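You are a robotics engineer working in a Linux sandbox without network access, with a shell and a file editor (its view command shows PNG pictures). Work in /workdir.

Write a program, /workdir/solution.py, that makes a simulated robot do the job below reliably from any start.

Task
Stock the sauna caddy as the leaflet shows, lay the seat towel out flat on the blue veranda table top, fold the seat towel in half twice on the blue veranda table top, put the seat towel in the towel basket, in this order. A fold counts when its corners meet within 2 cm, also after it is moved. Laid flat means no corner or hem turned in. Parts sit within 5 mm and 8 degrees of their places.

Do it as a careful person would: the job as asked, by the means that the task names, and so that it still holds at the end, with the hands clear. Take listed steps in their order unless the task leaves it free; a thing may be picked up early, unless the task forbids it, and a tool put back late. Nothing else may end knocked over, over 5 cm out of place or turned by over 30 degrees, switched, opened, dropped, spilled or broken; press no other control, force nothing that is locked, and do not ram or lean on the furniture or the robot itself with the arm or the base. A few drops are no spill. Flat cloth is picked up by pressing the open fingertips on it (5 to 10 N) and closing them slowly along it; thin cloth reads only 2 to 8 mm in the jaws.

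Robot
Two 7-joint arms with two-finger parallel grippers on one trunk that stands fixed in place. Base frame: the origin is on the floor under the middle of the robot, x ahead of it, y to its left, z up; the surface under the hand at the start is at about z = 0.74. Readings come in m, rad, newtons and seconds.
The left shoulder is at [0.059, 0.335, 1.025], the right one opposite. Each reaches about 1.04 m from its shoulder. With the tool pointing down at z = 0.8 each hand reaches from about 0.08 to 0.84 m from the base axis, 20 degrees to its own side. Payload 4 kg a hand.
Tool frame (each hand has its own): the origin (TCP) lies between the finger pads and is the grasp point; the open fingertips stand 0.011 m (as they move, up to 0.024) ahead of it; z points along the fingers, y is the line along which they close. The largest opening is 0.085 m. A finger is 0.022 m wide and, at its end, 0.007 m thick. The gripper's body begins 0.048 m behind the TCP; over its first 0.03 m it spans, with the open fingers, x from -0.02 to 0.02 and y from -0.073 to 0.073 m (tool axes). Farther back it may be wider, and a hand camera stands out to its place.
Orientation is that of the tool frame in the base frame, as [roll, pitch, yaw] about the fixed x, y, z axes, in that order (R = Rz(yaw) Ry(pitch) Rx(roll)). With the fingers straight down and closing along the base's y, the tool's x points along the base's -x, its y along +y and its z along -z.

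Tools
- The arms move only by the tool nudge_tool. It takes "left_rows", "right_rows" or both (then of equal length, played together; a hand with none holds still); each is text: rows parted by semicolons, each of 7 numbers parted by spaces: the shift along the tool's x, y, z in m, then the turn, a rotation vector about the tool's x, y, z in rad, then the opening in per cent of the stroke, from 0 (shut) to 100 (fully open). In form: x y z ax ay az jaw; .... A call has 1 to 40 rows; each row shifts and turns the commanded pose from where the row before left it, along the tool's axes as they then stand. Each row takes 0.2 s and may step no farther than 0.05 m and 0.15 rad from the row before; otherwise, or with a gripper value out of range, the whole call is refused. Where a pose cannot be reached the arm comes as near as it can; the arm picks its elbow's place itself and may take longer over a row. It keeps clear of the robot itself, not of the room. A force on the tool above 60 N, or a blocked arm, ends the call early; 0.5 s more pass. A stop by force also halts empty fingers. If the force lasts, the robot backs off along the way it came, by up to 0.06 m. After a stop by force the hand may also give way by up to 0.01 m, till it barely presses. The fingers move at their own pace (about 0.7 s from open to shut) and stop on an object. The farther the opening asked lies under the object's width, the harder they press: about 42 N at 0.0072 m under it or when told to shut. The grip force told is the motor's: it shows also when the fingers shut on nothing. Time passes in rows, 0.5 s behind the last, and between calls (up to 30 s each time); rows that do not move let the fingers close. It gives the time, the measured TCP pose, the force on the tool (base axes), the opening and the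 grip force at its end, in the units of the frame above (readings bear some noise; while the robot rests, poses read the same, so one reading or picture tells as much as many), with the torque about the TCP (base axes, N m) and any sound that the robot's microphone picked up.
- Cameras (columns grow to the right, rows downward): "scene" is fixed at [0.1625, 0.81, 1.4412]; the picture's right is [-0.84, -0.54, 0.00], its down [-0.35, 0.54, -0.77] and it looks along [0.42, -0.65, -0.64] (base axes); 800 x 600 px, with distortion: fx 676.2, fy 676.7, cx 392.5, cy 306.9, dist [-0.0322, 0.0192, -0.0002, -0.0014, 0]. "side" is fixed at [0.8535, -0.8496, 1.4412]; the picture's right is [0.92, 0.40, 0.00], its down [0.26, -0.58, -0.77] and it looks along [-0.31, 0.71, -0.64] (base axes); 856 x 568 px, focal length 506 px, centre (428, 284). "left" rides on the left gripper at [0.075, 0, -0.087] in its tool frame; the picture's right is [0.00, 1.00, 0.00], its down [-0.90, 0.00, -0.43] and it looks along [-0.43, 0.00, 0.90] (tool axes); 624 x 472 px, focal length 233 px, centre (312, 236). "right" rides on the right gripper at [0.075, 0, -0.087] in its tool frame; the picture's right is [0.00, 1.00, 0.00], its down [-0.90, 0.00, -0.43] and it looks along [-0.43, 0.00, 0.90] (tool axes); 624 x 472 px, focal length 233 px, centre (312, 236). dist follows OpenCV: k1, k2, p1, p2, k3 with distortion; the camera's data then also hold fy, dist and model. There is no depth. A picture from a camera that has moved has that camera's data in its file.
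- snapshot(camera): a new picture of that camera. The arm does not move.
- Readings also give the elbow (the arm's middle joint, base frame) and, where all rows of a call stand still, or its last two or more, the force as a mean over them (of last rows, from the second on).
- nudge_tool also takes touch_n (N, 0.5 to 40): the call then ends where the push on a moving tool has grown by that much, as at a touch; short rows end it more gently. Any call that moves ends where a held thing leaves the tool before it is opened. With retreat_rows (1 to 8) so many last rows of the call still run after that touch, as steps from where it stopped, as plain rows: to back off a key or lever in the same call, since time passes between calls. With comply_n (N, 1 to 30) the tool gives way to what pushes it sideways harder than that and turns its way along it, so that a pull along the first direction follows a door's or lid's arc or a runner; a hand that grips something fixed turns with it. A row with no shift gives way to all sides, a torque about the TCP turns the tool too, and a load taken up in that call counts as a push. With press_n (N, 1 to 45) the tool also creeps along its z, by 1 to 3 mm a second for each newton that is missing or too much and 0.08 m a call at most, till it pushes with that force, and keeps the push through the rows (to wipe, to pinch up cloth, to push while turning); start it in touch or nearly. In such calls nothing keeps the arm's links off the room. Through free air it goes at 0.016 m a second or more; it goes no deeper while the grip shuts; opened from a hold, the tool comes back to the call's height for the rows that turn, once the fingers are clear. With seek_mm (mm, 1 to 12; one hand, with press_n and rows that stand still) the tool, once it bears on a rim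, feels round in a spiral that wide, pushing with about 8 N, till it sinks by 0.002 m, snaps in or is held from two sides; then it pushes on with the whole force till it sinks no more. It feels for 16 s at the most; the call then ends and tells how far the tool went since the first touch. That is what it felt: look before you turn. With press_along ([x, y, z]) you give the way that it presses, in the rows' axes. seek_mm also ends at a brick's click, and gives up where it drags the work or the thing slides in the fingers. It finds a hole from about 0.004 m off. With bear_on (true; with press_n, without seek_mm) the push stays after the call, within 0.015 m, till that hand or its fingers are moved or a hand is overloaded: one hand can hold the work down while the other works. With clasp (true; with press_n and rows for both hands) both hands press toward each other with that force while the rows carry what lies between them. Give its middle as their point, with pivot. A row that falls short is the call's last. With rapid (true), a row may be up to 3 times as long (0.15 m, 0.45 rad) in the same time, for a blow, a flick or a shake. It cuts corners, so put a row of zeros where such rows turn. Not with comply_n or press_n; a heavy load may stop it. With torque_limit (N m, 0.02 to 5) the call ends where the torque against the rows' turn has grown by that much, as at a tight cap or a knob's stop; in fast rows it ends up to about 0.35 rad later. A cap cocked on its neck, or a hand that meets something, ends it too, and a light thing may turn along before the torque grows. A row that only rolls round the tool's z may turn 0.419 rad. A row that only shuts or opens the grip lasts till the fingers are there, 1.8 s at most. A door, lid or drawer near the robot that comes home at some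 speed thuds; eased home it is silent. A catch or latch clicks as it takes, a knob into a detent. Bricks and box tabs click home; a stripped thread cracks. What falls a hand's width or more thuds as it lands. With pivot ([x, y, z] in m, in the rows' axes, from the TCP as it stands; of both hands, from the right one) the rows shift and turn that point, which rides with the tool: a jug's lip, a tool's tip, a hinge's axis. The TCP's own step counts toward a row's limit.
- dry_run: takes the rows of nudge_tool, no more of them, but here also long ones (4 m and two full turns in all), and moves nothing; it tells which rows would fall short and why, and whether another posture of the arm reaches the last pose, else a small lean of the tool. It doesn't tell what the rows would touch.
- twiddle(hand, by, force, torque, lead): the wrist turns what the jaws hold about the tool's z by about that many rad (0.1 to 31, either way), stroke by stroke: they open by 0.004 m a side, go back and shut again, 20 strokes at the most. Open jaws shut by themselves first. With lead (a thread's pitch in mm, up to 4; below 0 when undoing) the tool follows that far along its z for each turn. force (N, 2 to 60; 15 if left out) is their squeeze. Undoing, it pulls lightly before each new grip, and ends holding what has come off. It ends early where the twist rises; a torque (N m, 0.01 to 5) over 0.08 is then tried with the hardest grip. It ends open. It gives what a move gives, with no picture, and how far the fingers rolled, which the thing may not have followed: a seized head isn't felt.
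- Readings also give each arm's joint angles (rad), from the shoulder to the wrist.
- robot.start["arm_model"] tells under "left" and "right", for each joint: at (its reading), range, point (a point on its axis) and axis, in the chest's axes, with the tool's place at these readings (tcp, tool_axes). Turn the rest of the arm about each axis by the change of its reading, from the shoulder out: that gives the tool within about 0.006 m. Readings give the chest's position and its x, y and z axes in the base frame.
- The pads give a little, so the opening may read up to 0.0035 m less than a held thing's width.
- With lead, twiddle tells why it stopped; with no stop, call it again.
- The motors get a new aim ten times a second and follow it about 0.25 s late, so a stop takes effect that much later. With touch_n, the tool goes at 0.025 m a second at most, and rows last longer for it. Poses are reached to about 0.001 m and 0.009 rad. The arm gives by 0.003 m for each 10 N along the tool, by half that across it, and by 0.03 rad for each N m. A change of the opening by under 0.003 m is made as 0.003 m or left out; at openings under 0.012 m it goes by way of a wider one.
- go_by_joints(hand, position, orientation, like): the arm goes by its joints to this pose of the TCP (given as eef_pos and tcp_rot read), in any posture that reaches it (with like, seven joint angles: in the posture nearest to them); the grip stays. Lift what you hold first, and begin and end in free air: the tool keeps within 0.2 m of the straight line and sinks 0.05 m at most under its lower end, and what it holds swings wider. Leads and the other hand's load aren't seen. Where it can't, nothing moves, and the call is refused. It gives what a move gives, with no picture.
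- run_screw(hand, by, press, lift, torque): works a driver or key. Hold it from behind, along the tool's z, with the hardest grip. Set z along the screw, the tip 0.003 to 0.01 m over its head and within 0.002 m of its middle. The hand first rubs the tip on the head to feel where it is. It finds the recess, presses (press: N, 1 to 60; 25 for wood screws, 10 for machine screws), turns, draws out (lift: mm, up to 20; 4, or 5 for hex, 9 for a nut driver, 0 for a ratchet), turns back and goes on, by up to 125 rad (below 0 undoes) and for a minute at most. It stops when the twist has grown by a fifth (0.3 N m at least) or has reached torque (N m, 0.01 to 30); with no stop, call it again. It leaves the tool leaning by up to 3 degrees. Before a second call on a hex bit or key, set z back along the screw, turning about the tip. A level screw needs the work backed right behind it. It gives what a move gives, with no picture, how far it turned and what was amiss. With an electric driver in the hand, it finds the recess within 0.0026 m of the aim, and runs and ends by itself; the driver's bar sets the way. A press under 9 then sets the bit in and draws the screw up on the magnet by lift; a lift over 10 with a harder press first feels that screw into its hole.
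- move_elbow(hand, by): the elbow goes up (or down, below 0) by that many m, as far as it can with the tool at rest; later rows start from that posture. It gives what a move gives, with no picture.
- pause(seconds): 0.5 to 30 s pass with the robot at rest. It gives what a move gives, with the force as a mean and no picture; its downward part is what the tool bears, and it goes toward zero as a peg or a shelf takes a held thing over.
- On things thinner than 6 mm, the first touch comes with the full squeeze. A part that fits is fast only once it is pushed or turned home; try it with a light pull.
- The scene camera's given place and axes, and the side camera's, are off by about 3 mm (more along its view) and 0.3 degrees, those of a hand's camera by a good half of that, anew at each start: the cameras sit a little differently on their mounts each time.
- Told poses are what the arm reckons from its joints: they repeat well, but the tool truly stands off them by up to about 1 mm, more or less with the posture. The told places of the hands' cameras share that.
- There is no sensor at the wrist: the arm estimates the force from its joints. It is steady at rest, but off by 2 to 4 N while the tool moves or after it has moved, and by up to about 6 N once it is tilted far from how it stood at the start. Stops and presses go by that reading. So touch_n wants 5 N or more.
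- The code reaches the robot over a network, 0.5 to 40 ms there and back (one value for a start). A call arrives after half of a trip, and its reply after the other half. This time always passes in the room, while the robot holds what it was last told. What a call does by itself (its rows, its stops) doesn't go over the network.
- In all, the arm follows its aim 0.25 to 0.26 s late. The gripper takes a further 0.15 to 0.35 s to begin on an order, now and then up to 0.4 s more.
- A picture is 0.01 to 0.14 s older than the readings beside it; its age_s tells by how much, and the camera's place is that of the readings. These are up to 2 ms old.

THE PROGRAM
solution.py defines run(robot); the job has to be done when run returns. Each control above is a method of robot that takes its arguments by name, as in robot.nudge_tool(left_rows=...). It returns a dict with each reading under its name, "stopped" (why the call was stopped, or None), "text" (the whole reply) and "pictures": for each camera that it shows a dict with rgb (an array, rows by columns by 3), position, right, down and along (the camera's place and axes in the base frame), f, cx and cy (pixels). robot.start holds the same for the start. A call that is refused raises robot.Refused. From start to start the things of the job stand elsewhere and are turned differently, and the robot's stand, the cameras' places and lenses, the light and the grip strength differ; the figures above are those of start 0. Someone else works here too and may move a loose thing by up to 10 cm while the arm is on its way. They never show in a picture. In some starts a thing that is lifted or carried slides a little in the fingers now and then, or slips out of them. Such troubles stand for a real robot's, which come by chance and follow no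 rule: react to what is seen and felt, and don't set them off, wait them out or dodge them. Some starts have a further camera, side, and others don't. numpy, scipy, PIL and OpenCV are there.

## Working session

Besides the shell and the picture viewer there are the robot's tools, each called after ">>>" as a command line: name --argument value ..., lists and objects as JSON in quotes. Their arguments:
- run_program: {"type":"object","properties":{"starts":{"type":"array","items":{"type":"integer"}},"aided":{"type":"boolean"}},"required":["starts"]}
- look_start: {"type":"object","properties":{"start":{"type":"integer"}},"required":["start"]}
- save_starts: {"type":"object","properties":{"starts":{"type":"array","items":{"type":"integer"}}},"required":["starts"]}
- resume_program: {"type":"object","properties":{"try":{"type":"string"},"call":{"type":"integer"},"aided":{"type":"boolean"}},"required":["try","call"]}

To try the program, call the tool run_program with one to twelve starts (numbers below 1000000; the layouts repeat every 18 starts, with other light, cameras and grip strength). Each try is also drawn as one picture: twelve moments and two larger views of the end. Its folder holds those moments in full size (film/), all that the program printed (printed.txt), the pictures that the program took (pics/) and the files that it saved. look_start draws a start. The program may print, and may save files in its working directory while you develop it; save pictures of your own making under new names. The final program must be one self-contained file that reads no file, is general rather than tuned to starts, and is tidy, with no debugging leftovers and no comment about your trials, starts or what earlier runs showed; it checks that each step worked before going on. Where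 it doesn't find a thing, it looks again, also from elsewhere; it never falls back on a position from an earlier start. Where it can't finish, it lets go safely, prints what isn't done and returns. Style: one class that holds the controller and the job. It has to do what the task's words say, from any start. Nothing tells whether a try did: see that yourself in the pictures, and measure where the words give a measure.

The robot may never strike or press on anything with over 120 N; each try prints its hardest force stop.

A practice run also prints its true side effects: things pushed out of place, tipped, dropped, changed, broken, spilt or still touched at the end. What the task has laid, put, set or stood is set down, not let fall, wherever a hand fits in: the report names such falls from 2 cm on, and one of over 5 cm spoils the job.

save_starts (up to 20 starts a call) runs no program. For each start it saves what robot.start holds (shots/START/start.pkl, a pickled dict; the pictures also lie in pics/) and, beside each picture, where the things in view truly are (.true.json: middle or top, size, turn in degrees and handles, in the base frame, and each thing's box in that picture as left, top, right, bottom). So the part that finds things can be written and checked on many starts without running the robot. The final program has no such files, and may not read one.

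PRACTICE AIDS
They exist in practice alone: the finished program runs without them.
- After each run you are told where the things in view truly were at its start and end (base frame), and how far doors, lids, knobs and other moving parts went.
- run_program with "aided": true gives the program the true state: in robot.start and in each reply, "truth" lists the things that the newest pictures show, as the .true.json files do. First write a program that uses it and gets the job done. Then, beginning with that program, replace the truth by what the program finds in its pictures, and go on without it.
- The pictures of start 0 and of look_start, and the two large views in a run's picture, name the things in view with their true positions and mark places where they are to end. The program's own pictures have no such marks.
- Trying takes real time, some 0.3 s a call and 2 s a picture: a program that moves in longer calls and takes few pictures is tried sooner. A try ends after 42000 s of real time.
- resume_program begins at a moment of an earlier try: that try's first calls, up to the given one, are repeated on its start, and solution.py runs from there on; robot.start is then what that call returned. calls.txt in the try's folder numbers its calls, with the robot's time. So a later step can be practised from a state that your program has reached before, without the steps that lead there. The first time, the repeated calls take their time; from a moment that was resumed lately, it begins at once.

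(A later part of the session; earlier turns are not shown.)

```bash
cd /workdir; sed -n 330,930p dev/core.py
```

```text
        points.append(a + shares * (b - a))
        inward.append(unit(c - b) + 0 * shares)
    return np.vstack(points), np.vstack(inward)


def fit_outline(views, shade, corners, low, high):
    """The frame (x, y, yaw) between two bounds in which a light rectangle stands out best, and how well."""
    points, inward = rim(np.array(corners), 6)
    images = [shade(view["soft"]) for view in views]
    for cell in (0.012, 0.004, 0.0015):
        shifts = raised(plane_grid(low, high, cell).reshape(-1, 1, 2), 0.0)
        best = (-1.0, None)
        for yaw in np.arange(low[2], high[2], 5 * cell):
            turn = Rotation.from_rotvec(yaw * UP).as_matrix()
            total, weights = 0.0, 0.0
            for view, image in zip(views, images):
                inner, outer = (project(view, shifts + (points + way * (cell + 0.001) * inward) @ turn.T) for way in (1, -1))
                free = sample(view["free"], inner) * sample(view["free"], outer)
                total = total + np.sum(free * np.tanh(10 * (sample(image, inner) - sample(image, outer))), axis=1)
                weights = weights + free.sum(1)
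            merit = total / (weights + 3.0 * len(views))
            if merit.max() > best[0]:
                best = merit.max(), np.r_[shifts[np.argmax(merit), 0, :2], yaw]
        low, high = (best[1] + way * cell * np.array([1.2, 1.2, 6]) for way in (-1, 1))
    return best[1], best[0]


def find_leaflet(views):
    depth, width, top = LEAFLET
    corners = [(0, -width / 2, TABLE), (depth, -width / 2, TABLE + top), (depth, width / 2, TABLE + top), (0, width / 2, TABLE)]
    return fit_outline(views, lambda soft: soft.min(-1), corners, (0.5, -0.1, -0.4), (0.95, 0.7, 0.4))


def find_basket(views, low=(0.3, -0.65, -0.8), high=(0.8, -0.1, 0.8)):
    corners = np.array([(-0.5, -0.5, 1), (0.5, -0.5, 1), (0.5, 0.5, 1), (-0.5, 0.5, 1)]) * BASKET + TABLE * UP
    return fit_outline(views, lambda soft: soft[..., 0] - 0.5 * soft[..., 2], corners, low, high)


def warmth(view, grid, z=TABLE + 0.003):
    """For the points of a level grid: log(red / blue), log(red / green), red, and whether they are in view."""
    pixels = project(view, raised(grid, z))
    red, green, blue = np.moveaxis(np.log(sample(view["rgb"], pixels) + 0.02), -1, 0)
    return cv2.GaussianBlur(red - blue, (0, 0), 0.8), red - green, np.exp(red), sample(view["free"], pixels) > 0.5


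def table_front(view):
    """The x of the table's front edge, or None if too little of it shows."""
    grid = plane_grid((0.1, -0.4), (0.7, 0.4), 0.003)
    warm, _, _, shown = warmth(view, grid)
    blue = cv2.morphologyEx(np.uint8(shown & (warm < np.percentile(warm[shown], 8) + 0.3)), cv2.MORPH_OPEN, np.ones((9, 9)))
    first = blue.argmax(0)
    edge = grid[first[(first > 3) & shown[first - 3, np.arange(len(first))]], 0, 0]
    return np.percentile(edge, 30) if len(edge) > 40 else None


def map_cloth(view, grid, clear):
    """The largest red-striped thing that lies on the clear part of the blue table, or None."""
    warm, redness, light, shown = warmth(view, grid)
    clear = clear & shown
    table = np.percentile(warm[clear], 20) if clear.any() else 0.0
    other = clear & (warm > table + 0.35)
    if other.sum() < 3000:
        return None
    lit = light > 0.38 * np.percentile(light[other], 95)  # the table is warm too where it lies in deep shadow
    mask = np.uint8(clear & lit & (warm > 0.4 * table + 0.6 * np.median(warm[other & lit])))
    mask = cv2.morphologyEx(cv2.morphologyEx(mask, cv2.MORPH_CLOSE, np.ones((3, 3))), cv2.MORPH_OPEN, np.ones((2, 2)))
    stripes = redness > np.median(redness[other & lit]) + 0.35
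    contours = cv2.findContours(mask, cv2.RETR_EXTERNAL, cv2.CHAIN_APPROX_NONE)[0]
    for contour in sorted(contours, key=cv2.contourArea, reverse=True)[:3]:
        mask = cv2.drawContours(np.zeros_like(mask), [contour], 0, 1, cv2.FILLED)
        if np.sum(mask & stripes) > 100:
            return Cloth(grid[0, 0] + contour[:, 0, ::-1] * CELL, mask.sum() * CELL ** 2, grid[0, 0],
                         np.float32(mask & stripes), np.any(cv2.dilate(mask, np.ones((7, 7))) & ~shown))
    return None


def spaced(outline, step):
    """A closed outline's points at equal steps."""
    closed = np.vstack([outline, outline[:1]])
    way = np.r_[0, np.cumsum(np.linalg.norm(np.diff(closed, axis=0), axis=1))]
    ticks = np.arange(0, way[-1], step)
    return np.stack([np.interp(ticks, way, column) for column in closed.T], -1)


def vertices(outline, play):
    """The corners of the polygon that follows an outline within some play."""
    return cv2.approxPolyDP(np.float32(outline), play, True)[:, 0].astype(float)


def leftward(vector):
    return unit(vector)[..., ::-1] * [-1, 1]


def red_along(cloth, line, depths):
    """For points along a polyline with the cloth on its left: whether red lies at any of some depths inside."""
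    length = np.linalg.norm(np.diff(line, axis=0), axis=1).sum()
    probes = spaced(line, 0.002)[:int(length / 0.002) + 1, None] + np.array(depths)[:, None] * leftward(line[-1] - line[0])
    return sample(cloth.red, ((probes - cloth.origin) / CELL)[..., ::-1]).max(1) > 0.5


def leg(cloth, point, reach):
    """The way from a point of the outline to the one that lies a reach farther along it (or back, below 0)."""
    onward = np.roll(cloth.outline, -np.linalg.norm(cloth.outline - point, axis=1).argmin(), 0)[::int(np.sign(reach))]
    return onward[np.argmax(np.linalg.norm(onward - point, axis=1) > abs(reach))] - point


def bluntness(cloth, point, reaches):
    """How far the outline is from a square corner with straight legs at a point (rad)."""
    ahead, behind = (np.array([bearing(leg(cloth, point, way * reach)) for reach in reaches]) for way in (1, -1))
    return np.abs(wrap(behind[:, None] - ahead - np.pi / 2)).max()


def find_hems(cloth):
    """Stretches of the outline that look like hems; the stripes run along the short hems and across the long ones."""
    corners = vertices(cloth.outline, 0.003)
    blunt = np.array([min(bluntness(cloth, corner, (0.025, 0.06)), 1.0) for corner in corners])
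    hems = []
    for first in range(len(corners)):
        for count in range(2, min(len(corners), 10) + 1):
            chosen = (first + np.arange(count)) % len(corners)
            line = corners[chosen]
            chord = np.linalg.norm(line[-1] - line[0])
            if not 0.235 < chord < TOWEL[0] + 0.025 or np.any(unit(np.diff(line, axis=0)) @ unit(line[-1] - line[0]) < 0.7):
                continue
            flaws = 0.15 * blunt[chosen[[0, -1]]].sum() + 2 * np.abs((line - line[0]) @ leftward(line[-1] - line[0])).max()
            lined = red_along(cloth, line, np.arange(0.001, 0.022, 0.002)).mean()
            crossings = 0.002 * np.diff(np.flatnonzero(np.diff(np.int8(red_along(cloth, line, (0.012, 0.014)))) > 0))
            if lined > 0.8 and chord < TOWEL[1] + 0.025:
                hems.append(Hem(line, TOWEL[0], chord / TOWEL[1] - flaws - (1 - lined)))
            elif chord > 0.8 * TOWEL[0] and np.sum(np.abs(crossings - STRIPE_PITCH) < 0.007) >= 4:
                hems.append(Hem(line, TOWEL[1], chord / TOWEL[0] - flaws))
    return hems


def find_corners(cloth):
    """Places where the outline shows one of the towel's own corners, and the way from each into the cloth."""
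    found = []
    for point in vertices(cloth.outline, 0.003):
        ahead, behind = leg(cloth, point, 0.035), leg(cloth, point, -0.035)
        lined = [red_along(cloth, point + np.array(line), np.arange(0.001, 0.022, 0.002)).mean()
                 for line in ((0.15 * ahead, ahead), (behind, 0.15 * behind))]
        if bluntness(cloth, point, (0.018, 0.035)) < 0.45 and max(lined) > 0.85 and min(lined) < 0.7:
            found.append((point, unit(unit(ahead) + unit(behind))))
    return found


def find_tip(cloth, direction):
    """The outline's farthest point in a direction, and the way from there into the cloth."""
    tip = cloth.outline[np.argmax(cloth.outline @ direction)]
    ahead, behind = bearing(leg(cloth, tip, 0.035)), bearing(leg(cloth, tip, -0.035))
    return tip, heading(ahead + (behind - ahead) % (2 * np.pi) / 2)


def fit_sheet(cloth):
    """The four corners of straight sides laid along the outline, and how far the outline strays from them."""
    points = spaced(cloth.outline, 0.003)
    corners = cv2.boxPoints(cv2.minAreaRect(np.float32(points))).astype(float)
    for _ in range(3):
        normals = leftward(np.roll(corners, -1, 0) - corners)
        nearest = np.abs(np.sum((points[:, None] - corners) * normals, axis=-1)).argmin(1)
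        if np.bincount(nearest, minlength=4).min() < 5:
            break
        lines = np.array([cv2.fitLine(np.float32(1000 * points[nearest == side]), cv2.DIST_L1, 0, 0.01, 0.01)[:, 0]
                          for side in range(4)])
        normals = leftward(lines[:, :2])
        levels = np.sum(normals * lines[:, 2:], axis=1) / 1000
        corners = np.array([np.linalg.lstsq(normals[[side - 1, side]], levels[[side - 1, side]], rcond=None)[0]
                            for side in range(4)])
    strays = np.linalg.norm(spaced(corners, 0.002)[:, None] - points, axis=-1)
    return corners, max(strays.min(0).max(), strays.min(1).max())


def hold_between(left, right):
    """The hold whose fingertips are at two points, given as x, y and height over the table."""
    return Hold(*(left + right) / 2, np.pi / 2 + wrap(bearing(left - right) - np.pi / 2), np.linalg.norm(left - right))


def forward(hold):
    return heading(hold.angle - np.pi / 2)


def wrist(pose):
    return pose[:3] - 0.31 * tool_axes(pose)[:, 2]


def forearm(hand, pose):
    """Points along a forearm whose elbow is up."""
    arm = wrist(pose) - SHOULDER[hand]
    span = np.linalg.norm(arm)
    along = min((span ** 2 + UPPER_ARM ** 2 - FOREARM ** 2) / (2 * span), UPPER_ARM)
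    elbow = along * unit(arm) + np.sqrt(UPPER_ARM ** 2 - along ** 2) * unit(np.cross(arm, np.cross(UP, arm)))
    return SHOULDER[hand] + np.linspace(elbow, arm, 20)


def shifted(hold, step, rise=0.0):
    return hold._replace(x=hold.x + step[0], y=hold.y + step[1], lift=hold.lift + rise)


class SaunaJob:
    """The controller of both arms and the job that they do."""

    def __init__(self, robot):
        self.robot = robot
        self.state = robot.start
        self.mount = {hand: np.zeros(6) for hand in SIDE}
        self.goal = {hand: Pose(0, 0, 0, 0.0) for hand in SIDE}
        for hand in SIDE:
            self.resync(hand)
        self.caddy = None
        self.leaflet = None
        self.basket = None
        self.front = None
        self.site = None
        self.hold = None
        self.twist = {}
        self.last_held = np.zeros(2)
        self.loose = {}
        self.stocked = []

    # ---- arms ----

    def tool(self, hand):
        """The measured place and axes of a tool."""
        return (np.array(self.state[hand + "_eef_pos"]),
                Rotation.from_euler("xyz", self.state[hand + "_tcp_rot"]).as_matrix())

    def width(self, hand):
        return self.state[hand + "_gripper_width"]

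    def resync(self, hand):
        """Take the measured pose as the hand's goal."""
        place, axes = self.tool(hand)
        yaw, pitch, roll = Rotation.from_matrix(axes * [-1, 1, -1]).as_euler("ZYX")
        old = self.goal[hand]
        self.goal[hand] = Pose(*place, old.yaw + wrap(yaw - old.yaw), -pitch, roll, old.gap)

    def move(self, paths, pace=0.045, rest=0, **options):
        """Lead each hand of `paths` through its list of poses. Returns whether they arrived."""
        rows = {hand: [] for hand in paths}
        at = {hand: self.tool(hand) for hand in paths}
        for leg in zip(*paths.values()):
            ends = dict(zip(paths, leg))
            count = max(int(np.ceil(max(np.linalg.norm(end[:3] - at[hand][0]) / pace,
                                        np.linalg.norm(np.subtract(end, self.goal[hand])[3:6]) / 0.12, 1)))
                        for hand, end in ends.items())
            for hand, end in ends.items():
                begin = np.array(self.goal[hand])
                begin[:3] = at[hand][0]
                for share in np.arange(1, count + 1) / count:
                    pose = Pose(*(begin + share * (end - begin)))
                    place, axes = at[hand]
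                    at[hand] = np.array(pose[:3]), tool_axes(pose)
                    step = np.r_[(at[hand][0] - place) @ axes, Rotation.from_matrix(axes.T @ at[hand][1]).as_rotvec()]
                    rows[hand].append((step, end.gap))
                self.goal[hand] = end
        for hand in paths:
            rows[hand] += [(np.zeros(6), self.goal[hand].gap)] * rest
        for first in range(0, len(rows[hand]), 40):
            texts = {hand + "_rows": "; ".join(" ".join(f"{v:.5f}" for v in step) + f" {100 * np.clip(gap / STROKE, 0, 1):.1f}"
                                               for step, gap in rows[hand][first:first + 40]) for hand in paths}
            self.state = self.robot.nudge_tool(**texts, **options)
            if self.state["stopped"] or "out of reach" in self.state["text"]:
                break
        arrived = not self.state["stopped"]
        for hand in paths:
            place, axes = self.tool(hand)
            miss = np.linalg.norm(place - at[hand][0])
            if self.state["stopped"] or miss > 0.01 or Rotation.from_matrix(axes.T @ at[hand][1]).magnitude() > 0.025:
                self.resync(hand)
            arrived = arrived and miss < 0.015
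        return arrived

    def go(self, hand, *poses, **options):
        return self.move({hand: poses}, **options)

    def rise(self, hand, z):
        if self.goal[hand].z < z:
            self.go(hand, self.goal[hand]._replace(z=z))

    def set_gap(self, hand, gap, rest=1):
        """Move only the fingers."""
        self.goal[hand] = self.goal[hand]._replace(gap=gap)
        row = f"0 0 0 0 0 0 {100 * np.clip(gap / STROKE, 0, 1):.1f}"
        self.state = self.robot.nudge_tool(**{hand + "_rows": "; ".join([row] * (1 + rest))})

    def wrist_yaw(self, hand, place, yaw):
        """The turn equal to yaw that the wrist can reach at a place, and how far it is from the wrist's ends."""
        azimuth = bearing(np.subtract(place[:2], SHOULDER[hand][:2]))
        wound = (SIDE[hand] * (yaw - azimuth) + 0.3) % (2 * np.pi) - 0.3
        return azimuth + SIDE[hand] * wound, min(wound - 0.12, 5.45 - wound)

    def spare_reach(self, hand, pose):
        """How far a pose lies inside what the arm's length and the wrist's bend allow."""
        arm = wrist(pose) - SHOULDER[hand]
        span = np.linalg.norm(arm)
        slant = np.arccos(np.clip((span ** 2 + FOREARM ** 2 - UPPER_ARM ** 2) / (2 * span * FOREARM), -1, 1))
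        return min(0.728 - span, 0.2 * (1.95 + slant - np.arccos(arm @ tool_axes(pose)[:, 2] / span)))

    def park_pose(self, hand):
        return Pose(0.4, 0.3 * SIDE[hand], 1.12, 0.2 * SIDE[hand], gap=self.goal[hand].gap)

    def home(self, hand):
< truncated lines 303-340 >
...= project(view, raised(grid, CADDY_TOP))
        red = np.sqrt(cv2.GaussianBlur(view["rgb"][..., 0], (0, 0), 1.0))
        free = sample(view["free"], pixels)
        image = free * sample(red, pixels) + (1 - free) * 0.6
        patch = plane_grid((-0.184, -0.184), (0.186, 0.186), cell)
        best = (-1.0, None)
        for yaw in np.arange(0, 2 * np.pi, np.pi / 36):
            local = patch @ spin(yaw)
            outside = (np.abs(local) - np.array(CADDY_SIZE) / 2).max(-1)
            wood = outside < 0
            for part in PARTS:
                wood &= np.linalg.norm(local - part.hole, axis=-1) > radius(part) + HOLE_PLAY
            counted = (outside < 0.012).astype(np.float32)
            stencil = counted * (wood - wood.sum() / counted.sum()).astype(np.float32)
            total, squares = (cv2.filter2D(values, -1, counted) for values in (image, image ** 2))
            spread = np.sqrt(np.maximum(squares - total ** 2 / counted.sum(), 0) + 0.002 * counted.sum())
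            match = cv2.filter2D(image, -1, stencil) / (spread * np.linalg.norm(stencil))
            peak = np.unravel_index(np.argmax(match), match.shape)
            if match[peak] > best[0]:
                best = match[peak], np.r_[grid[peak], yaw]
        return best[1], best[0]

    def caddy_hits(self, view, frame, reach):
        """Where the caddy's edges show near their expected pixels: indices, pixels and normals."""
        points, tangents = caddy_edges()
        pixels, normals = image_normals(view, raised(placed(frame, points), CADDY_TOP), raised(tangents @ spin(frame[2]).T, 0))
        offsets = np.arange(-reach - 1, reach + 1.01, 0.5)
        lines = pixels[:, None] + offsets[:, None] * normals[:, None]
        profile = sample(cv2.GaussianBlur(view["rgb"][..., 0], (0, 0), 0.6), lines)
        fall = profile[:, :-2] - profile[:, 2:]
        peak = 1 + np.argmax(fall[:, 1:-1], axis=1)
        before, at, after = (fall[np.arange(len(fall)), peak + k] for k in (-1, 0, 1))
        offset = offsets[peak + 1] + 0.25 * np.clip((after - before) / np.maximum(2 * at - before - after, 1e-6), -1, 1)
        clear = sample(view["free"], lines).min(1) > 0.5
        found = np.flatnonzero(clear & (at > 0.02) & (at >= before) & (at >= after))
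        return found, (pixels + offset[:, None] * normals)[found], normals[found], clear.sum()

    def fit_caddy(self, views, frame, reaches=(5, 2.5, 1.5), calibrate=False):
        """Fit the caddy's frame to its edges, and the camera's mount too if asked. Returns frame and support."""
        hand, points = views[0]["hand"], caddy_edges()[0]
        values = np.r_[frame, 0.0, self.mount[hand]]
        free = 10 if calibrate else 4
        doubt = np.r_[0.02, 0.02, 0.2, 0.3, 0.002, 0.002, 0.004, [0.004] * 3]
        expected = np.r_[frame, np.zeros(7)]

        def misses(trial, hits, softness):
            trial = np.r_[trial, values[free:]]
            rims = raised(placed(trial, points), CADDY_TOP)
            gaps = np.concatenate([((project(remounted(view, trial[4:]), rims[found]) - pixels) * normals).sum(1) + trial[3]
                                   for view, (found, pixels, normals, _) in zip(views, hits)])
            return np.r_[gaps / (1 + (gaps / softness) ** 2) ** 0.35, 0.6 * ((trial - expected) / doubt)[:free]]

        for reach in reaches:
            hits = [self.caddy_hits(remounted(view, values[4:]), values, reach) for view in views]
            fit = least_squares(misses, values[:free], args=(hits, reach / 4), x_scale=doubt[:free], max_nfev=15)
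            values[:free] = fit.x
        support = np.sum(np.abs(misses(fit.x, hits, np.inf)[:-free]) < 0.7) / max(sum(hit[3] for hit in hits), 60)
        if calibrate and support > 0.5 and np.all(np.abs(values[4:]) < 4 * doubt[4:]):
            self.mount[hand] = values[4:]
        return values[:3], support

    def find_caddy(self, view):
        """The caddy's frame in a picture, tried both ways round, and its support."""
        frame = self.spot_caddy(view)[0]
        flipped = np.r_[placed(frame, (0, 0.009)), frame[2] + np.pi]
        guesses = [frame, flipped] + ([] if self.caddy is None else [self.caddy])
        return max((self.fit_caddy([view], guess) for guess in guesses), key=lambda fit: fit[1])

    def calibrate(self, views):
        """See the caddy from three more sides, to learn its place and how the left camera truly sits."""
        views = list(views)
        base = self.wrist_yaw("left", self.caddy, bearing(self.caddy[:2] - SHOULDER["left"][:2]) + 0.25)[0]
        for turn, z in ((0.0, 0.97), (1.5, 0.92), (3.0, 0.95)):
            self.go("left", Pose(*self.caddy[:2], z, base + turn), rest=2)
            views.append(self.look("left"))
        frame, support = self.fit_caddy(views, self.caddy, (8, 4, 2, 1.5), calibrate=True)
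        self.note("calibrated", frame, support, self.mount["left"] * 1000)
        if self.mount["left"].any():
            self.caddy = frame

    # ---- picking and placing ----

    def obstacles(self, spared):
        """All but one part, as upright posts: rows of x, y, radius, top."""
        posts = [(*place, radius(part), TABLE + height(part)) for part, place in self.loose.items() if part != spared]
        posts += [(*placed(self.caddy, part.hole), radius(part), CADDY_FLOOR + height(part))
                  for part in self.stocked if part != spared]
        if self.leaflet is not None:
            face = plane_grid((0.0, -0.21), (0.181, 0.211), 0.015).reshape(-1, 2)
            posts += list(np.c_[placed(self.leaflet, face), np.full(len(face), 0.01), TABLE + 0.015 + 1.45 * face[:, 0]])
        if self.basket is not None:
            posts += [(*place, 0.005, TABLE + BASKET[2]) for place in spaced(placed(self.basket, SQUARE * BASKET[:2]), 0.01)]
            posts += [(*place, 0.003, CADDY_TOP) for place in spaced(placed(self.caddy, SQUARE * CADDY_SIZE), 0.01)]
        return np.array(posts).reshape(-1, 4)

    def clearance(self, pose, cloud, posts):
        """The least distance between a hand's points at a pose and the posts."""
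        points = pose[:3] + cloud @ tool_axes(pose).T
        beside = np.linalg.norm(points[:, None, :2] - posts[:, :2], axis=-1) - posts[:, 2]
        return np.maximum(beside, points[:, None, 2] - posts[:, 3]).min(initial=1.0)

    def plan_grip(self, part, foot, pitches, play):
        """The pose in which the left hand best holds a part that stands at a place."""
        gap = 2 * radius(part) + 2 * play
        cloud = np.vstack([box_points(hand_boxes(gap)[:6], 0.012), box_points(hand_boxes(gap)[6:], 0.025)])
        posts = self.obstacles(part)
        posts = posts[np.linalg.norm(posts[:, :2] - foot[:2], axis=1) < 0.2]
        best = (-np.inf, None)
        for pitch in pitches:
            level = foot[2] + part.tips + 0.011 * abs(np.sin(pitch)) + tip_reach(2 * radius(part)) * np.cos(pitch)
            for angle in np.arange(0, 2 * np.pi, np.pi / 24):
                yaw, slack = self.wrist_yaw("left", foot, angle)
                pose = Pose(*foot[:2], level, yaw, pitch, 0.0, gap)
                spare = self.spare_reach("left", pose._replace(z=level + TALLEST + 0.02 - TABLE))
                if slack > 0 and spare > 0:
                    merit = (min(self.clearance(pose, cloud, posts), 0.018) - 0.012 * abs(pitch)
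                             - 0.0008 * abs(yaw - self.goal["left"].yaw) - 0.0004 * abs(yaw - 1.5))
                    if merit > best[0]:
                        best = merit, pose
        return best[1]

    def survey(self, turn):
        """Pictures of the table's left half; each turn takes them from other places."""
        views = []
        dx, dy = 0.05 * min(turn, 1) * heading(2.4 * turn)
        self.home("left")
        for x, y, pitch in ((0.38, 0.42, 0.2), (0.35, 0.26, 0.1), (0.38, 0.06, 0.2), (0.57, 0.1, 0.0), (0.58, 0.42, 0.0)):
            place = np.array([x + dx, y + dy])
            self.go("left", Pose(*place, 1.07, max(bearing(place - SHOULDER["left"][:2]) + 0.25, 0.0), pitch), rest=1)
            views.append(self.look("left"))
        return views

    def find_parts(self, views):
        """Note where the parts stand that are not yet in the caddy."""
        grid = plane_grid((0.18, -0.25), (0.9, 0.76), 0.002)
        taken = (np.abs(within(self.caddy, grid)) < np.add(CADDY_SIZE, 0.03) / 2).all(-1)
        if self.leaflet is not None:
            local = within(self.leaflet, grid)
            taken |= (local[..., 0] > -0.01) & (np.abs(local[..., 1]) < LEAFLET[1] / 2)
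        guesses = []
        for part in PARTS:
            if part not in self.stocked:
                rings = ring_match(views, part, grid, 0.002) * ~taken
                best = peaks(rings, 60, 5)
                feet = raised(grid[best], TABLE)
                for foot in feet[np.argsort(-rings[best] * (0.15 + colour_match(views, part, feet)))[:5]]:
                    foot, support = locate_part(views, part, foot, 0.005)
                    guesses.append((support ** 2 * colour_match(views, part, foot[None])[0], support, part, foot[:2]))
        self.loose = {}
        for merit, support, part, place in sorted(guesses, key=lambda guess: -guess[0]):
            apart = all(np.linalg.norm(place - other) > 0.03 for other in self.loose.values())
            if part not in self.loose and apart and support > 0.3 and merit > 0.035:
                self.loose[part] = place
                self.note("found", part.name, place, round(support, 2), round(merit, 3))

    def take_stock(self, turn):
        """Find the caddy, the leaflet and the loose parts. Returns whether the caddy was found."""
        views = self.survey(turn)
        leaflet, contrast = find_leaflet(views)
        if contrast > 0.3:
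            self.leaflet = leaflet
        caddy, support = max((self.find_caddy(view) for view in (views[0], views[-1])), key=lambda fit: fit[1])
        self.note("leaflet", leaflet, round(contrast, 2), "caddy", caddy, round(support, 2))
        if support < 0.45:
            return False
        self.caddy = caddy
        if not self.mount["left"].any():
            self.calibrate([views[0], views[-1]])
            views = [remounted(view, self.mount["left"]) for view in views]
        self.find_parts(views)
        return True

    def holds(self, part):
        return abs(self.width("left") - 2 * radius(part) + 0.001) < 0.0035

    def pick(self, part):
        """Grip a standing part. Returns the hand's pose, or None if the part is not where it was."""
        foot = raised(self.loose[part], TABLE)
        grip = self.plan_grip(part, foot, (0.0, 0.2, -0.2, 0.35, -0.35), 0.008)
        if grip is None:
            return None
        hover = grip._replace(z=TALLEST + 0.045 + 0.04 * abs(grip.pitch))
        now = self.goal["left"]
        self.go("left", now._replace(z=max(now.z, hover.z)), hover, rest=1)
        seen, support = locate_part([self.look("left")], part, foot, 0.012)
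        self.note("hover", part.name, np.round(grip, 3), np.round((seen - foot) * 1000, 1), round(support, 2))
        if support < 0.3:
            return None
        grip = grip._replace(x=seen[0], y=seen[1])
        self.go("left", grip._replace(z=hover.z - 0.015))
        if self.go("left", grip, touch_n=8):
            self.set_gap("left", 2 * radius(part) - 0.006)
            self.note("shut", self.width("left"), self.state["left_finger_force"])
            if self.holds(part):
                return self.goal["left"]
            self.set_gap("left", grip.gap)
        self.go("left", self.goal["left"]._replace(z=hover.z))
        return None

    def check_caddy(self):
        """Look whether the caddy still stands where it stood, and follow it if it has moved a little."""
        frame, support = self.fit_caddy([self.look("left")], self.caddy, (4, 2, 1.5))
        self.note("caddy", np.round((frame - self.caddy) * 1000, 1), round(support, 2))
        if support > 0.4:
            self.caddy = frame
        return support > 0.25 and np.linalg.norm(frame[:2] - self.caddy[:2]) < 0.0015

    def seat(self, part, pose):
        """Lower the held part into its hole, feeling round it if the part meets the rim."""
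        hole = placed(self.caddy, part.hole)
        for offset in ((0, 0), (0.002, 0), (-0.002, 0), (0, 0.002), (0, -0.002), (0.004, 0), (-0.004, 0)):
            x, y = placed(np.r_[hole, pose.yaw], offset)
            aim = pose._replace(x=x, y=y)
            self.go("left", self.goal["left"]._replace(z=pose.z + 0.024), aim._replace(z=pose.z + 0.024), rest=1)
            self.go("left", aim._replace(z=pose.z - 0.004), touch_n=6)
            self.note("down", offset, np.round((self.tool("left")[0] - aim[:3]) * 1000, 1))
            if self.tool("left")[0][2] < pose.z + 0.011:
                return True
        return False

    def let_go(self, part):
        self.set_gap("left", 2 * radius(part) + 0.008)
        self.rise("left", TALLEST + 0.045 + 0.04 * abs(self.goal["left"].pitch))

    def stock(self, part):
        """Move a part from the table to its hole. Returns whether it sits there."""
        grip = self.pick(part)
        if grip is None:
            return False
        hole = raised(placed(self.caddy, part.hole), CADDY_FLOOR)
        pose = self.plan_grip(part, hole, (grip.pitch,), 0.004)
        lifted = grip._replace(z=grip.z + TALLEST + 0.012 - TABLE)
        if pose is not None and self.go("left", lifted) and self.holds(part):
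            pose = pose._replace(gap=grip.gap)
            if self.go("left", pose._replace(z=lifted.z), rest=1) and self.holds(part) and self.check_caddy():
                x, y = placed(self.caddy, part.hole)
                self.go("left", pose._replace(x=x, y=y, z=pose.z + 0.035), rest=1)
                if self.holds(part) and self.check_caddy() and self.seat(part, pose):
                    self.let_go(part)
                    hole[:2] = placed(self.caddy, part.hole)
                    seen, support = locate_part([self.look("left")], part, hole, 0.006)
                    self.note("after", np.round((seen - hole) * 1000, 1), round(support, 2))
                    return support > 0.25
        if self.holds(part):
            self.go("left", self.goal["left"]._replace(z=lifted.z), lifted, grip._replace(z=grip.z + 0.02))
            self.go("left", grip._replace(z=grip.z - 0.004), touch_n=6)
        self.let_go(part)
        return False

    def stock_caddy(self):
        """Put the parts in their holes in the leaflet's order, looking anew after each setback."""
        for turn in range(10):
            if self.take_stock(turn):
                for part in PARTS[len(self.stocked):]:
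                    if part not in self.loose or not self.stock(part):
                        self.note("SETBACK", part.name)
                        break
                    del self.loose[part]
                    self.stocked.append(part)
                else:
                    return True
        return False
```

```bash
cd /workdir; sed -n 930,1170p dev/core.py
```

```text
        return False

    # ---- seeing the towel ----

    def room(self, points):
        """How far table points lie from the front edge, the basket, the caddy and the leaflet."""
        def from_box(frame, size):
            return np.linalg.norm(np.maximum(np.abs(within(frame, points)) - np.array(size[:2]) / 2, 0), axis=-1)

        stand = np.r_[placed(self.leaflet, (0.2, 0.0)), self.leaflet[2]]
        return np.stack([points[..., 0] - self.front, from_box(self.basket, BASKET), from_box(self.caddy, CADDY_SIZE),
                         from_box(stand, (0.4, LEAFLET[1]))], -1)

    def look_down(self, hand, place, z):
        """A picture of the table round a place, at which the fingers point from a height."""
        away = unit(place - SHOULDER[hand][:2])
        yaw = SIDE[hand] * max(0.0, SIDE[hand] * bearing(away) + 0.25)
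        for back in np.arange(0, 0.3, 0.01):
            pose = self.leaning(hand, place - back * away, z - TABLE, yaw, STROKE)
            if (z - TABLE) * np.linalg.norm(tool_axes(pose)[:2, 2]) < back + 0.005:
                break
        self.go(hand, pose, rest=2)
        return self.look(hand)

    def find_site(self):
        """Find the basket and the table's edge, and choose where the towel is to lie. Returns whether that worked."""
        for turn in range(4):
            shift = 0.05 * min(turn, 1) * heading(2.4 * turn)
            views = [self.look_down("right", shift + place, 1.12) for place in ((0.36, -0.2), (0.55, -0.3))]
            front, (basket, contrast) = table_front(views[0]), find_basket(views)
            self.note("front", front, "basket", basket, round(contrast, 2))
            if front is not None and contrast > 0.4:
                self.front, self.basket = front, basket
                sites = plane_grid((0.35, -0.25), (0.65, 0.25), 0.005).reshape(-1, 2)
                spare = self.room(sites[:, None] + spaced(SQUARE * TOWEL[::-1], 0.02)).min(1) - (0.055, 0.08, 0.09, 0.06)
                crowding = np.sum(np.minimum(spare, 0) ** 2, axis=1) + 0.02 * np.sum((sites - (0.48, 0.0)) ** 2, axis=1)
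                self.site = sites[np.argmin(crowding)]
                self.note("site", self.site, spare[np.argmin(crowding)])
                self.park("right")
                return True
        return False

    def map_towel(self, view):
        grid = plane_grid((self.front, self.basket[1] - 0.1), (self.front + TABLE_DEPTH - 0.05, self.caddy[1] + 0.1), CELL)
        return map_cloth(view, grid, np.all(self.room(grid) > (0.005, 0.008, 0.008, 0.008), axis=-1))

    def see_towel(self, place, z=1.13):
        """Look at the towel, from higher up or farther aside until all of it shows."""
        cloth = None
        for turn in range(4):
            cloth = self.map_towel(self.look_down("left", place + (0.01, 0.0), min(z + 0.04 * turn, 1.2)))
            if cloth is None:
                place = self.site + 0.12 * heading(2.4 * turn)
            elif cloth.cut:
                place = (cloth.outline.min(0) + cloth.outline.max(0)) / 2
            else:
                break
        return cloth

    # ---- handling the towel ----

    def leaning(self, hand, place, lift, yaw, gap, tilt=(0.0, 0.0), other=None):
        """The most upright reachable pose with the fingertips over a place, clear of the other arm if its pose is given.

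        Near the table both fingertips stay equally high, but for a tilt that is asked."""
        azimuth = bearing(np.subtract(place, SHOULDER[hand][:2]))
        yaw = azimuth + SIDE[hand] * np.clip(SIDE[hand] * (yaw - azimuth), 0.13, 5.4)
        away = heading(azimuth - yaw)
        ways = [unit(away * (1, 0)), away] if lift < 0.03 and gap > 0.037 else [away]
        for way, lean in ((way, lean) for way in ways for lean in np.arange(0, 0.6 if way[1] == 0 else 1.2, 0.02)):
            ahead, aside = np.sin(lean) * way + tilt @ spin(yaw)
            pose = Pose(0, 0, 0, yaw, np.arcsin(np.clip(ahead / np.sqrt(1 - aside ** 2), -1, 1)), np.arcsin(aside), gap)
            axes = tool_axes(pose)
            tips = raised(place, TABLE + lift + np.abs(axes[2, :2]) @ (0.011, gap / 2 + 0.005))
            pose = Pose(*(tips - tip_reach(gap) * axes[:, 2]), *pose[3:])
            clear = other is None or cdist([wrist(pose)], forearm(OTHER[hand], other)).min() > 0.115
            if clear and self.spare_reach(hand, pose) > 0.012:
                break
        return pose

    def nearest_yaw(self, hand, place, way):
        """The yaw nearest to the hand's own in which its fingers close along a way."""
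        yaws = [self.wrist_yaw(hand, place, bearing(way) + turn) for turn in (np.pi / 2, -np.pi / 2)]
        return sorted(yaws, key=lambda choice: abs(choice[0] - self.goal[hand].yaw) + 10 * (choice[1] < 0))[0][0]

    def fits(self, hand, pose):
        """Whether a hand reaches a pose and has room there."""
        posts = self.obstacles(None)
        posts = posts[np.linalg.norm(posts[:, :2] - pose[:2], axis=1) < 0.2]
        return self.spare_reach(hand, pose) > 0.01 and self.clearance(pose, box_points(hand_boxes(pose.gap), 0.02), posts) > 0.004

    def apart(self, *poses):
        """The least distance between the hands in two poses."""
        one, other = (pose[:3] + box_points(hand_boxes(pose.gap), 0.025) @ tool_axes(pose).T for pose in poses)
        return cdist(one, other).min()

    def park(self, *hands):
        """Take empty hands up and out of the way."""
        paths = {}
        for hand in hands:
            now = self.goal[hand]
            paths[hand] = [now if now.z > 0.88 else self.leaning(hand, now[:2], 0.13, now.yaw, now.gap),
                           self.park_pose(hand)._replace(gap=STROKE)]
        if not self.move(paths):
            for hand in hands:
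                self.home(hand)

    def hands_at(self, hold, gap):
        places = {hand: hold[:2] + SIDE[hand] * hold.span / 2 * heading(hold.angle) for hand in SIDE}
        poses = {}
        for hand in sorted(SIDE, key=lambda hand: -places[hand][0]):
            tilt = hold.tilt * forward(hold) - SIDE[hand] * 3 * max(0.0, 0.17 - hold.span) * heading(hold.angle)
            poses[hand] = self.leaning(hand, places[hand], hold.lift, hold.angle + self.twist[hand], gap, tilt, poses.get(OTHER[hand]))
        return {hand: poses[hand] for hand in SIDE}

    def carry(self, *holds, gap=0.0, pace=0.04, **options):
        """Lead both hands together through some holds. Returns whether they arrived."""
        steps = []
        for hold in holds:
            change = np.subtract(hold, self.hold)
            count = int(np.ceil(max((np.linalg.norm(change[:3]) + abs(change[4]) / 2) / pace, abs(change[3]) / 0.1, 1)))
            steps += [self.hands_at(Hold(*(self.hold + change * (k + 1) / count)), gap) for k in range(count)]
            self.hold = hold
        return self.move({hand: [step[hand] for step in steps] for hand in SIDE}, **options)

    def measure_hold(self):
        """Take the hold from where the shut fingertips are."""
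        self.hold = hold_between(*(place + tip_reach(0) * axes[:, 2] - TABLE * UP for place, axes in map(self.tool, SIDE)))

    def grips(self, *hands):
        return all(self.goal[hand].gap == 0 and self.width(hand) > 0.0007 for hand in hands)

    def pinch(self, poses, drift=(0.0, 0.0)):
        """Close the fingertips slowly along the cloth and ease it off the table. Returns whether all hands have cloth.

        With a drift, the hands move that way as they close, so that the fingers on that side stand still."""
        closing = {}
        for hand, pose in poses.items():
            self.go(hand, pose._replace(z=pose.z - 0.006), touch_n=6)
            self.note("touch", hand, np.round(pose, 3), round(self.tool(hand)[0][2] - pose.z, 4))
            gaps = np.linspace(pose.gap, 0.0, 1 + round(pose.gap / 0.0056))
            late = np.r_[gaps[0], gaps[:-1]]  # the fingers follow a row behind the arm
            sag = np.abs(tool_axes(pose)[2, 1:]) @ [late / 2, [tip_reach(gap) for gap in late]]
            levels = self.tool(hand)[0][2] - 0.0035 + 0.8 * (sag - sag[0])
            places = pose[:2] + np.outer(pose.gap - late, drift) / 2 + np.outer(np.arange(len(gaps)) % 2, 0.001 * heading(pose.yaw))
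            closing[hand] = [Pose(*place, z, *pose[3:6], gap) for place, z, gap in zip(places, levels, gaps)]
        self.move(closing, rest=3)
        self.note("shut", [(self.width(hand), self.state[hand + "_ft_force"]) for hand in poses])
        self.move({hand: [path[-1]._replace(z=path[-1].z + rise) for rise in np.geomspace(0.0015, 0.02, 9)]
                   for hand, path in closing.items()}, rest=1)
        self.note("eased", [self.width(hand) for hand in poses])
        self.peek(*poses)
        return self.grips(*poses)

    def drop(self, *hands):
        """Open the fingers where they are and leave."""
        self.move({hand: [self.goal[hand]._replace(z=self.goal[hand].z + 0.001, gap=0.03)] for hand in hands}, rest=3)
        self.park(*hands)

    def pinch_tip(self, hand, tip, inward):
        """Pinch the cloth just inside a tip of its outline, and deeper in if that fails."""
        for depth in (0.02, 0.035, 0.06):
            place = tip + depth * inward
            pose = self.leaning(hand, place, 0.0, self.nearest_yaw(hand, place, inward), 0.04)
            if self.fits(hand, pose) and pose.x > self.front + 0.015 and self.apart(pose, self.goal[OTHER[hand]]) > 0.03:
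                above = self.leaning(hand, place, 0.14, pose.yaw, pose.gap)
                if self.go(hand, above, pose._replace(z=pose.z + 0.04)) and self.pinch({hand: pose}):
                    return True
                self.set_gap(hand, 0.04, rest=2)
                self.go(hand, above)
        return False

    def choose_twist(self, holds, gap):
        """Turn each hand's camera inward or outward, so that both have room in some holds. Returns whether they do."""
        options = {hand: [] for hand in SIDE}
        for halves in range(-1, 4):
            self.twist = {hand: SIDE[hand] * np.pi * halves for hand in SIDE}
            for hand in SIDE:
                poses = [self.hands_at(hold, gap)[hand] for hold in holds]
                strain = max(abs(pose.yaw - hold.angle - self.twist[hand]) for pose, hold in zip(poses, holds))
                if strain < 0.5 and all(self.fits(hand, pose) for pose in poses):
                    options[hand].append((self.twist[hand], 0.05 * strain + 0.0005 * halves, poses))
        best = -np.inf
        for (left, left_cost, left_poses), (right, right_cost, right_poses) in product(*options.values()):
            apart = min(0.05, *map(self.apart, left_poses, right_poses))
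            if apart > 0.02 and apart - left_cost - right_cost > best:
                best, self.twist = apart - left_cost - right_cost, {"left": left, "right": right}
        return best > -np.inf

    def plan_lay(self, grip, gap, end, way, length):
        """The holds that lift cloth till a length hangs free and draw it down along a way to an end; None without room."""
        high = Hold(*(end[:2] - (length + 0.035) * way), end.lift + length + 0.045, end.angle, grip.span)
        holds = [grip, Hold(*(2 * np.array(grip[:2]) + high[:2]) / 3, high.lift, grip.angle, grip.span), high,
                 high._replace(lift=length + 0.012), shifted(high, 0.05 * way)._replace(lift=length - 0.012),
                 shifted(end, -0.02 * way, 0.018), end, shifted(end, 0.018 * way)]
        if grip.x - grip.span / 2 * abs(np.cos(grip.angle)) > self.front + 0.012 and self.choose_twist(holds, gap):
            return holds
        self.note("no room", np.round(grip, 3), np.round(end, 3))
        return None

    def pinch_pair(self, hold, gap, least=0.0007):
        """Pinch the cloth at both places of a hold, closing across the line between them.

        A tilt pins the cloth under the forward or rear fingers. Returns whether both jaws hold the least thickness."""
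        poses = self.hands_at(hold, gap)
        drift = np.sign(hold.tilt) * forward(hold)
        self.park(*SIDE)
        self.hold = Hold(0.45, 0.0, 0.25, np.pi / 2, 0.5)
        ready = self.move({hand: [pose] for hand, pose in self.hands_at(self.hold, gap).items()})
        ready = ready and self.carry(hold._replace(lift=0.14), gap=gap)
        ready = ready and self.move({hand: [pose._replace(z=pose.z + 0.025)] for hand, pose in poses.items()}, rest=1)
        self.hold = shifted(hold, gap / 2 * drift, 0.02)
        return ready and self.pinch(poses, drift) and all(self.width(hand) > least for hand in SIDE)

    def hang(self, *holds):
        """Lift the pinched cloth through some holds and let it come to rest. Returns whether both hands still have it."""
        hung = self.carry(self.hold._replace(lift=0.05), *holds, rest=5) and self.grips(*SIDE)
        self.note("hung", hung, [self.width(hand) for hand in SIDE])
        self.true_corners("hung")
        return hung

    def lay(self, holds, gap, least=0.0007):
        """Carry out a planned lay, if the jaws catch cloth of some least thickness. Returns whether all went well."""
        if not self.pinch_pair(holds[0], gap, least):
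            self.drop(*SIDE)
        elif self.hang(*holds[1:4]) and self.carry(*holds[4:-1], pace=self.LANDING):
            self.release(holds[-1])
            return True
        else:
            self.abandon()
        return False

    def release(self, hold):
        """Open the fingers on the way to a hold, and leave."""
        self.peek(*SIDE)
        self.carry(hold, gap=0.036, rest=3)
        self.carry(hold._replace(lift=0.15), gap=0.036)
        self.park(*SIDE)

    def abandon(self):
        """Set down in the clear whatever the hands still hold."""
```

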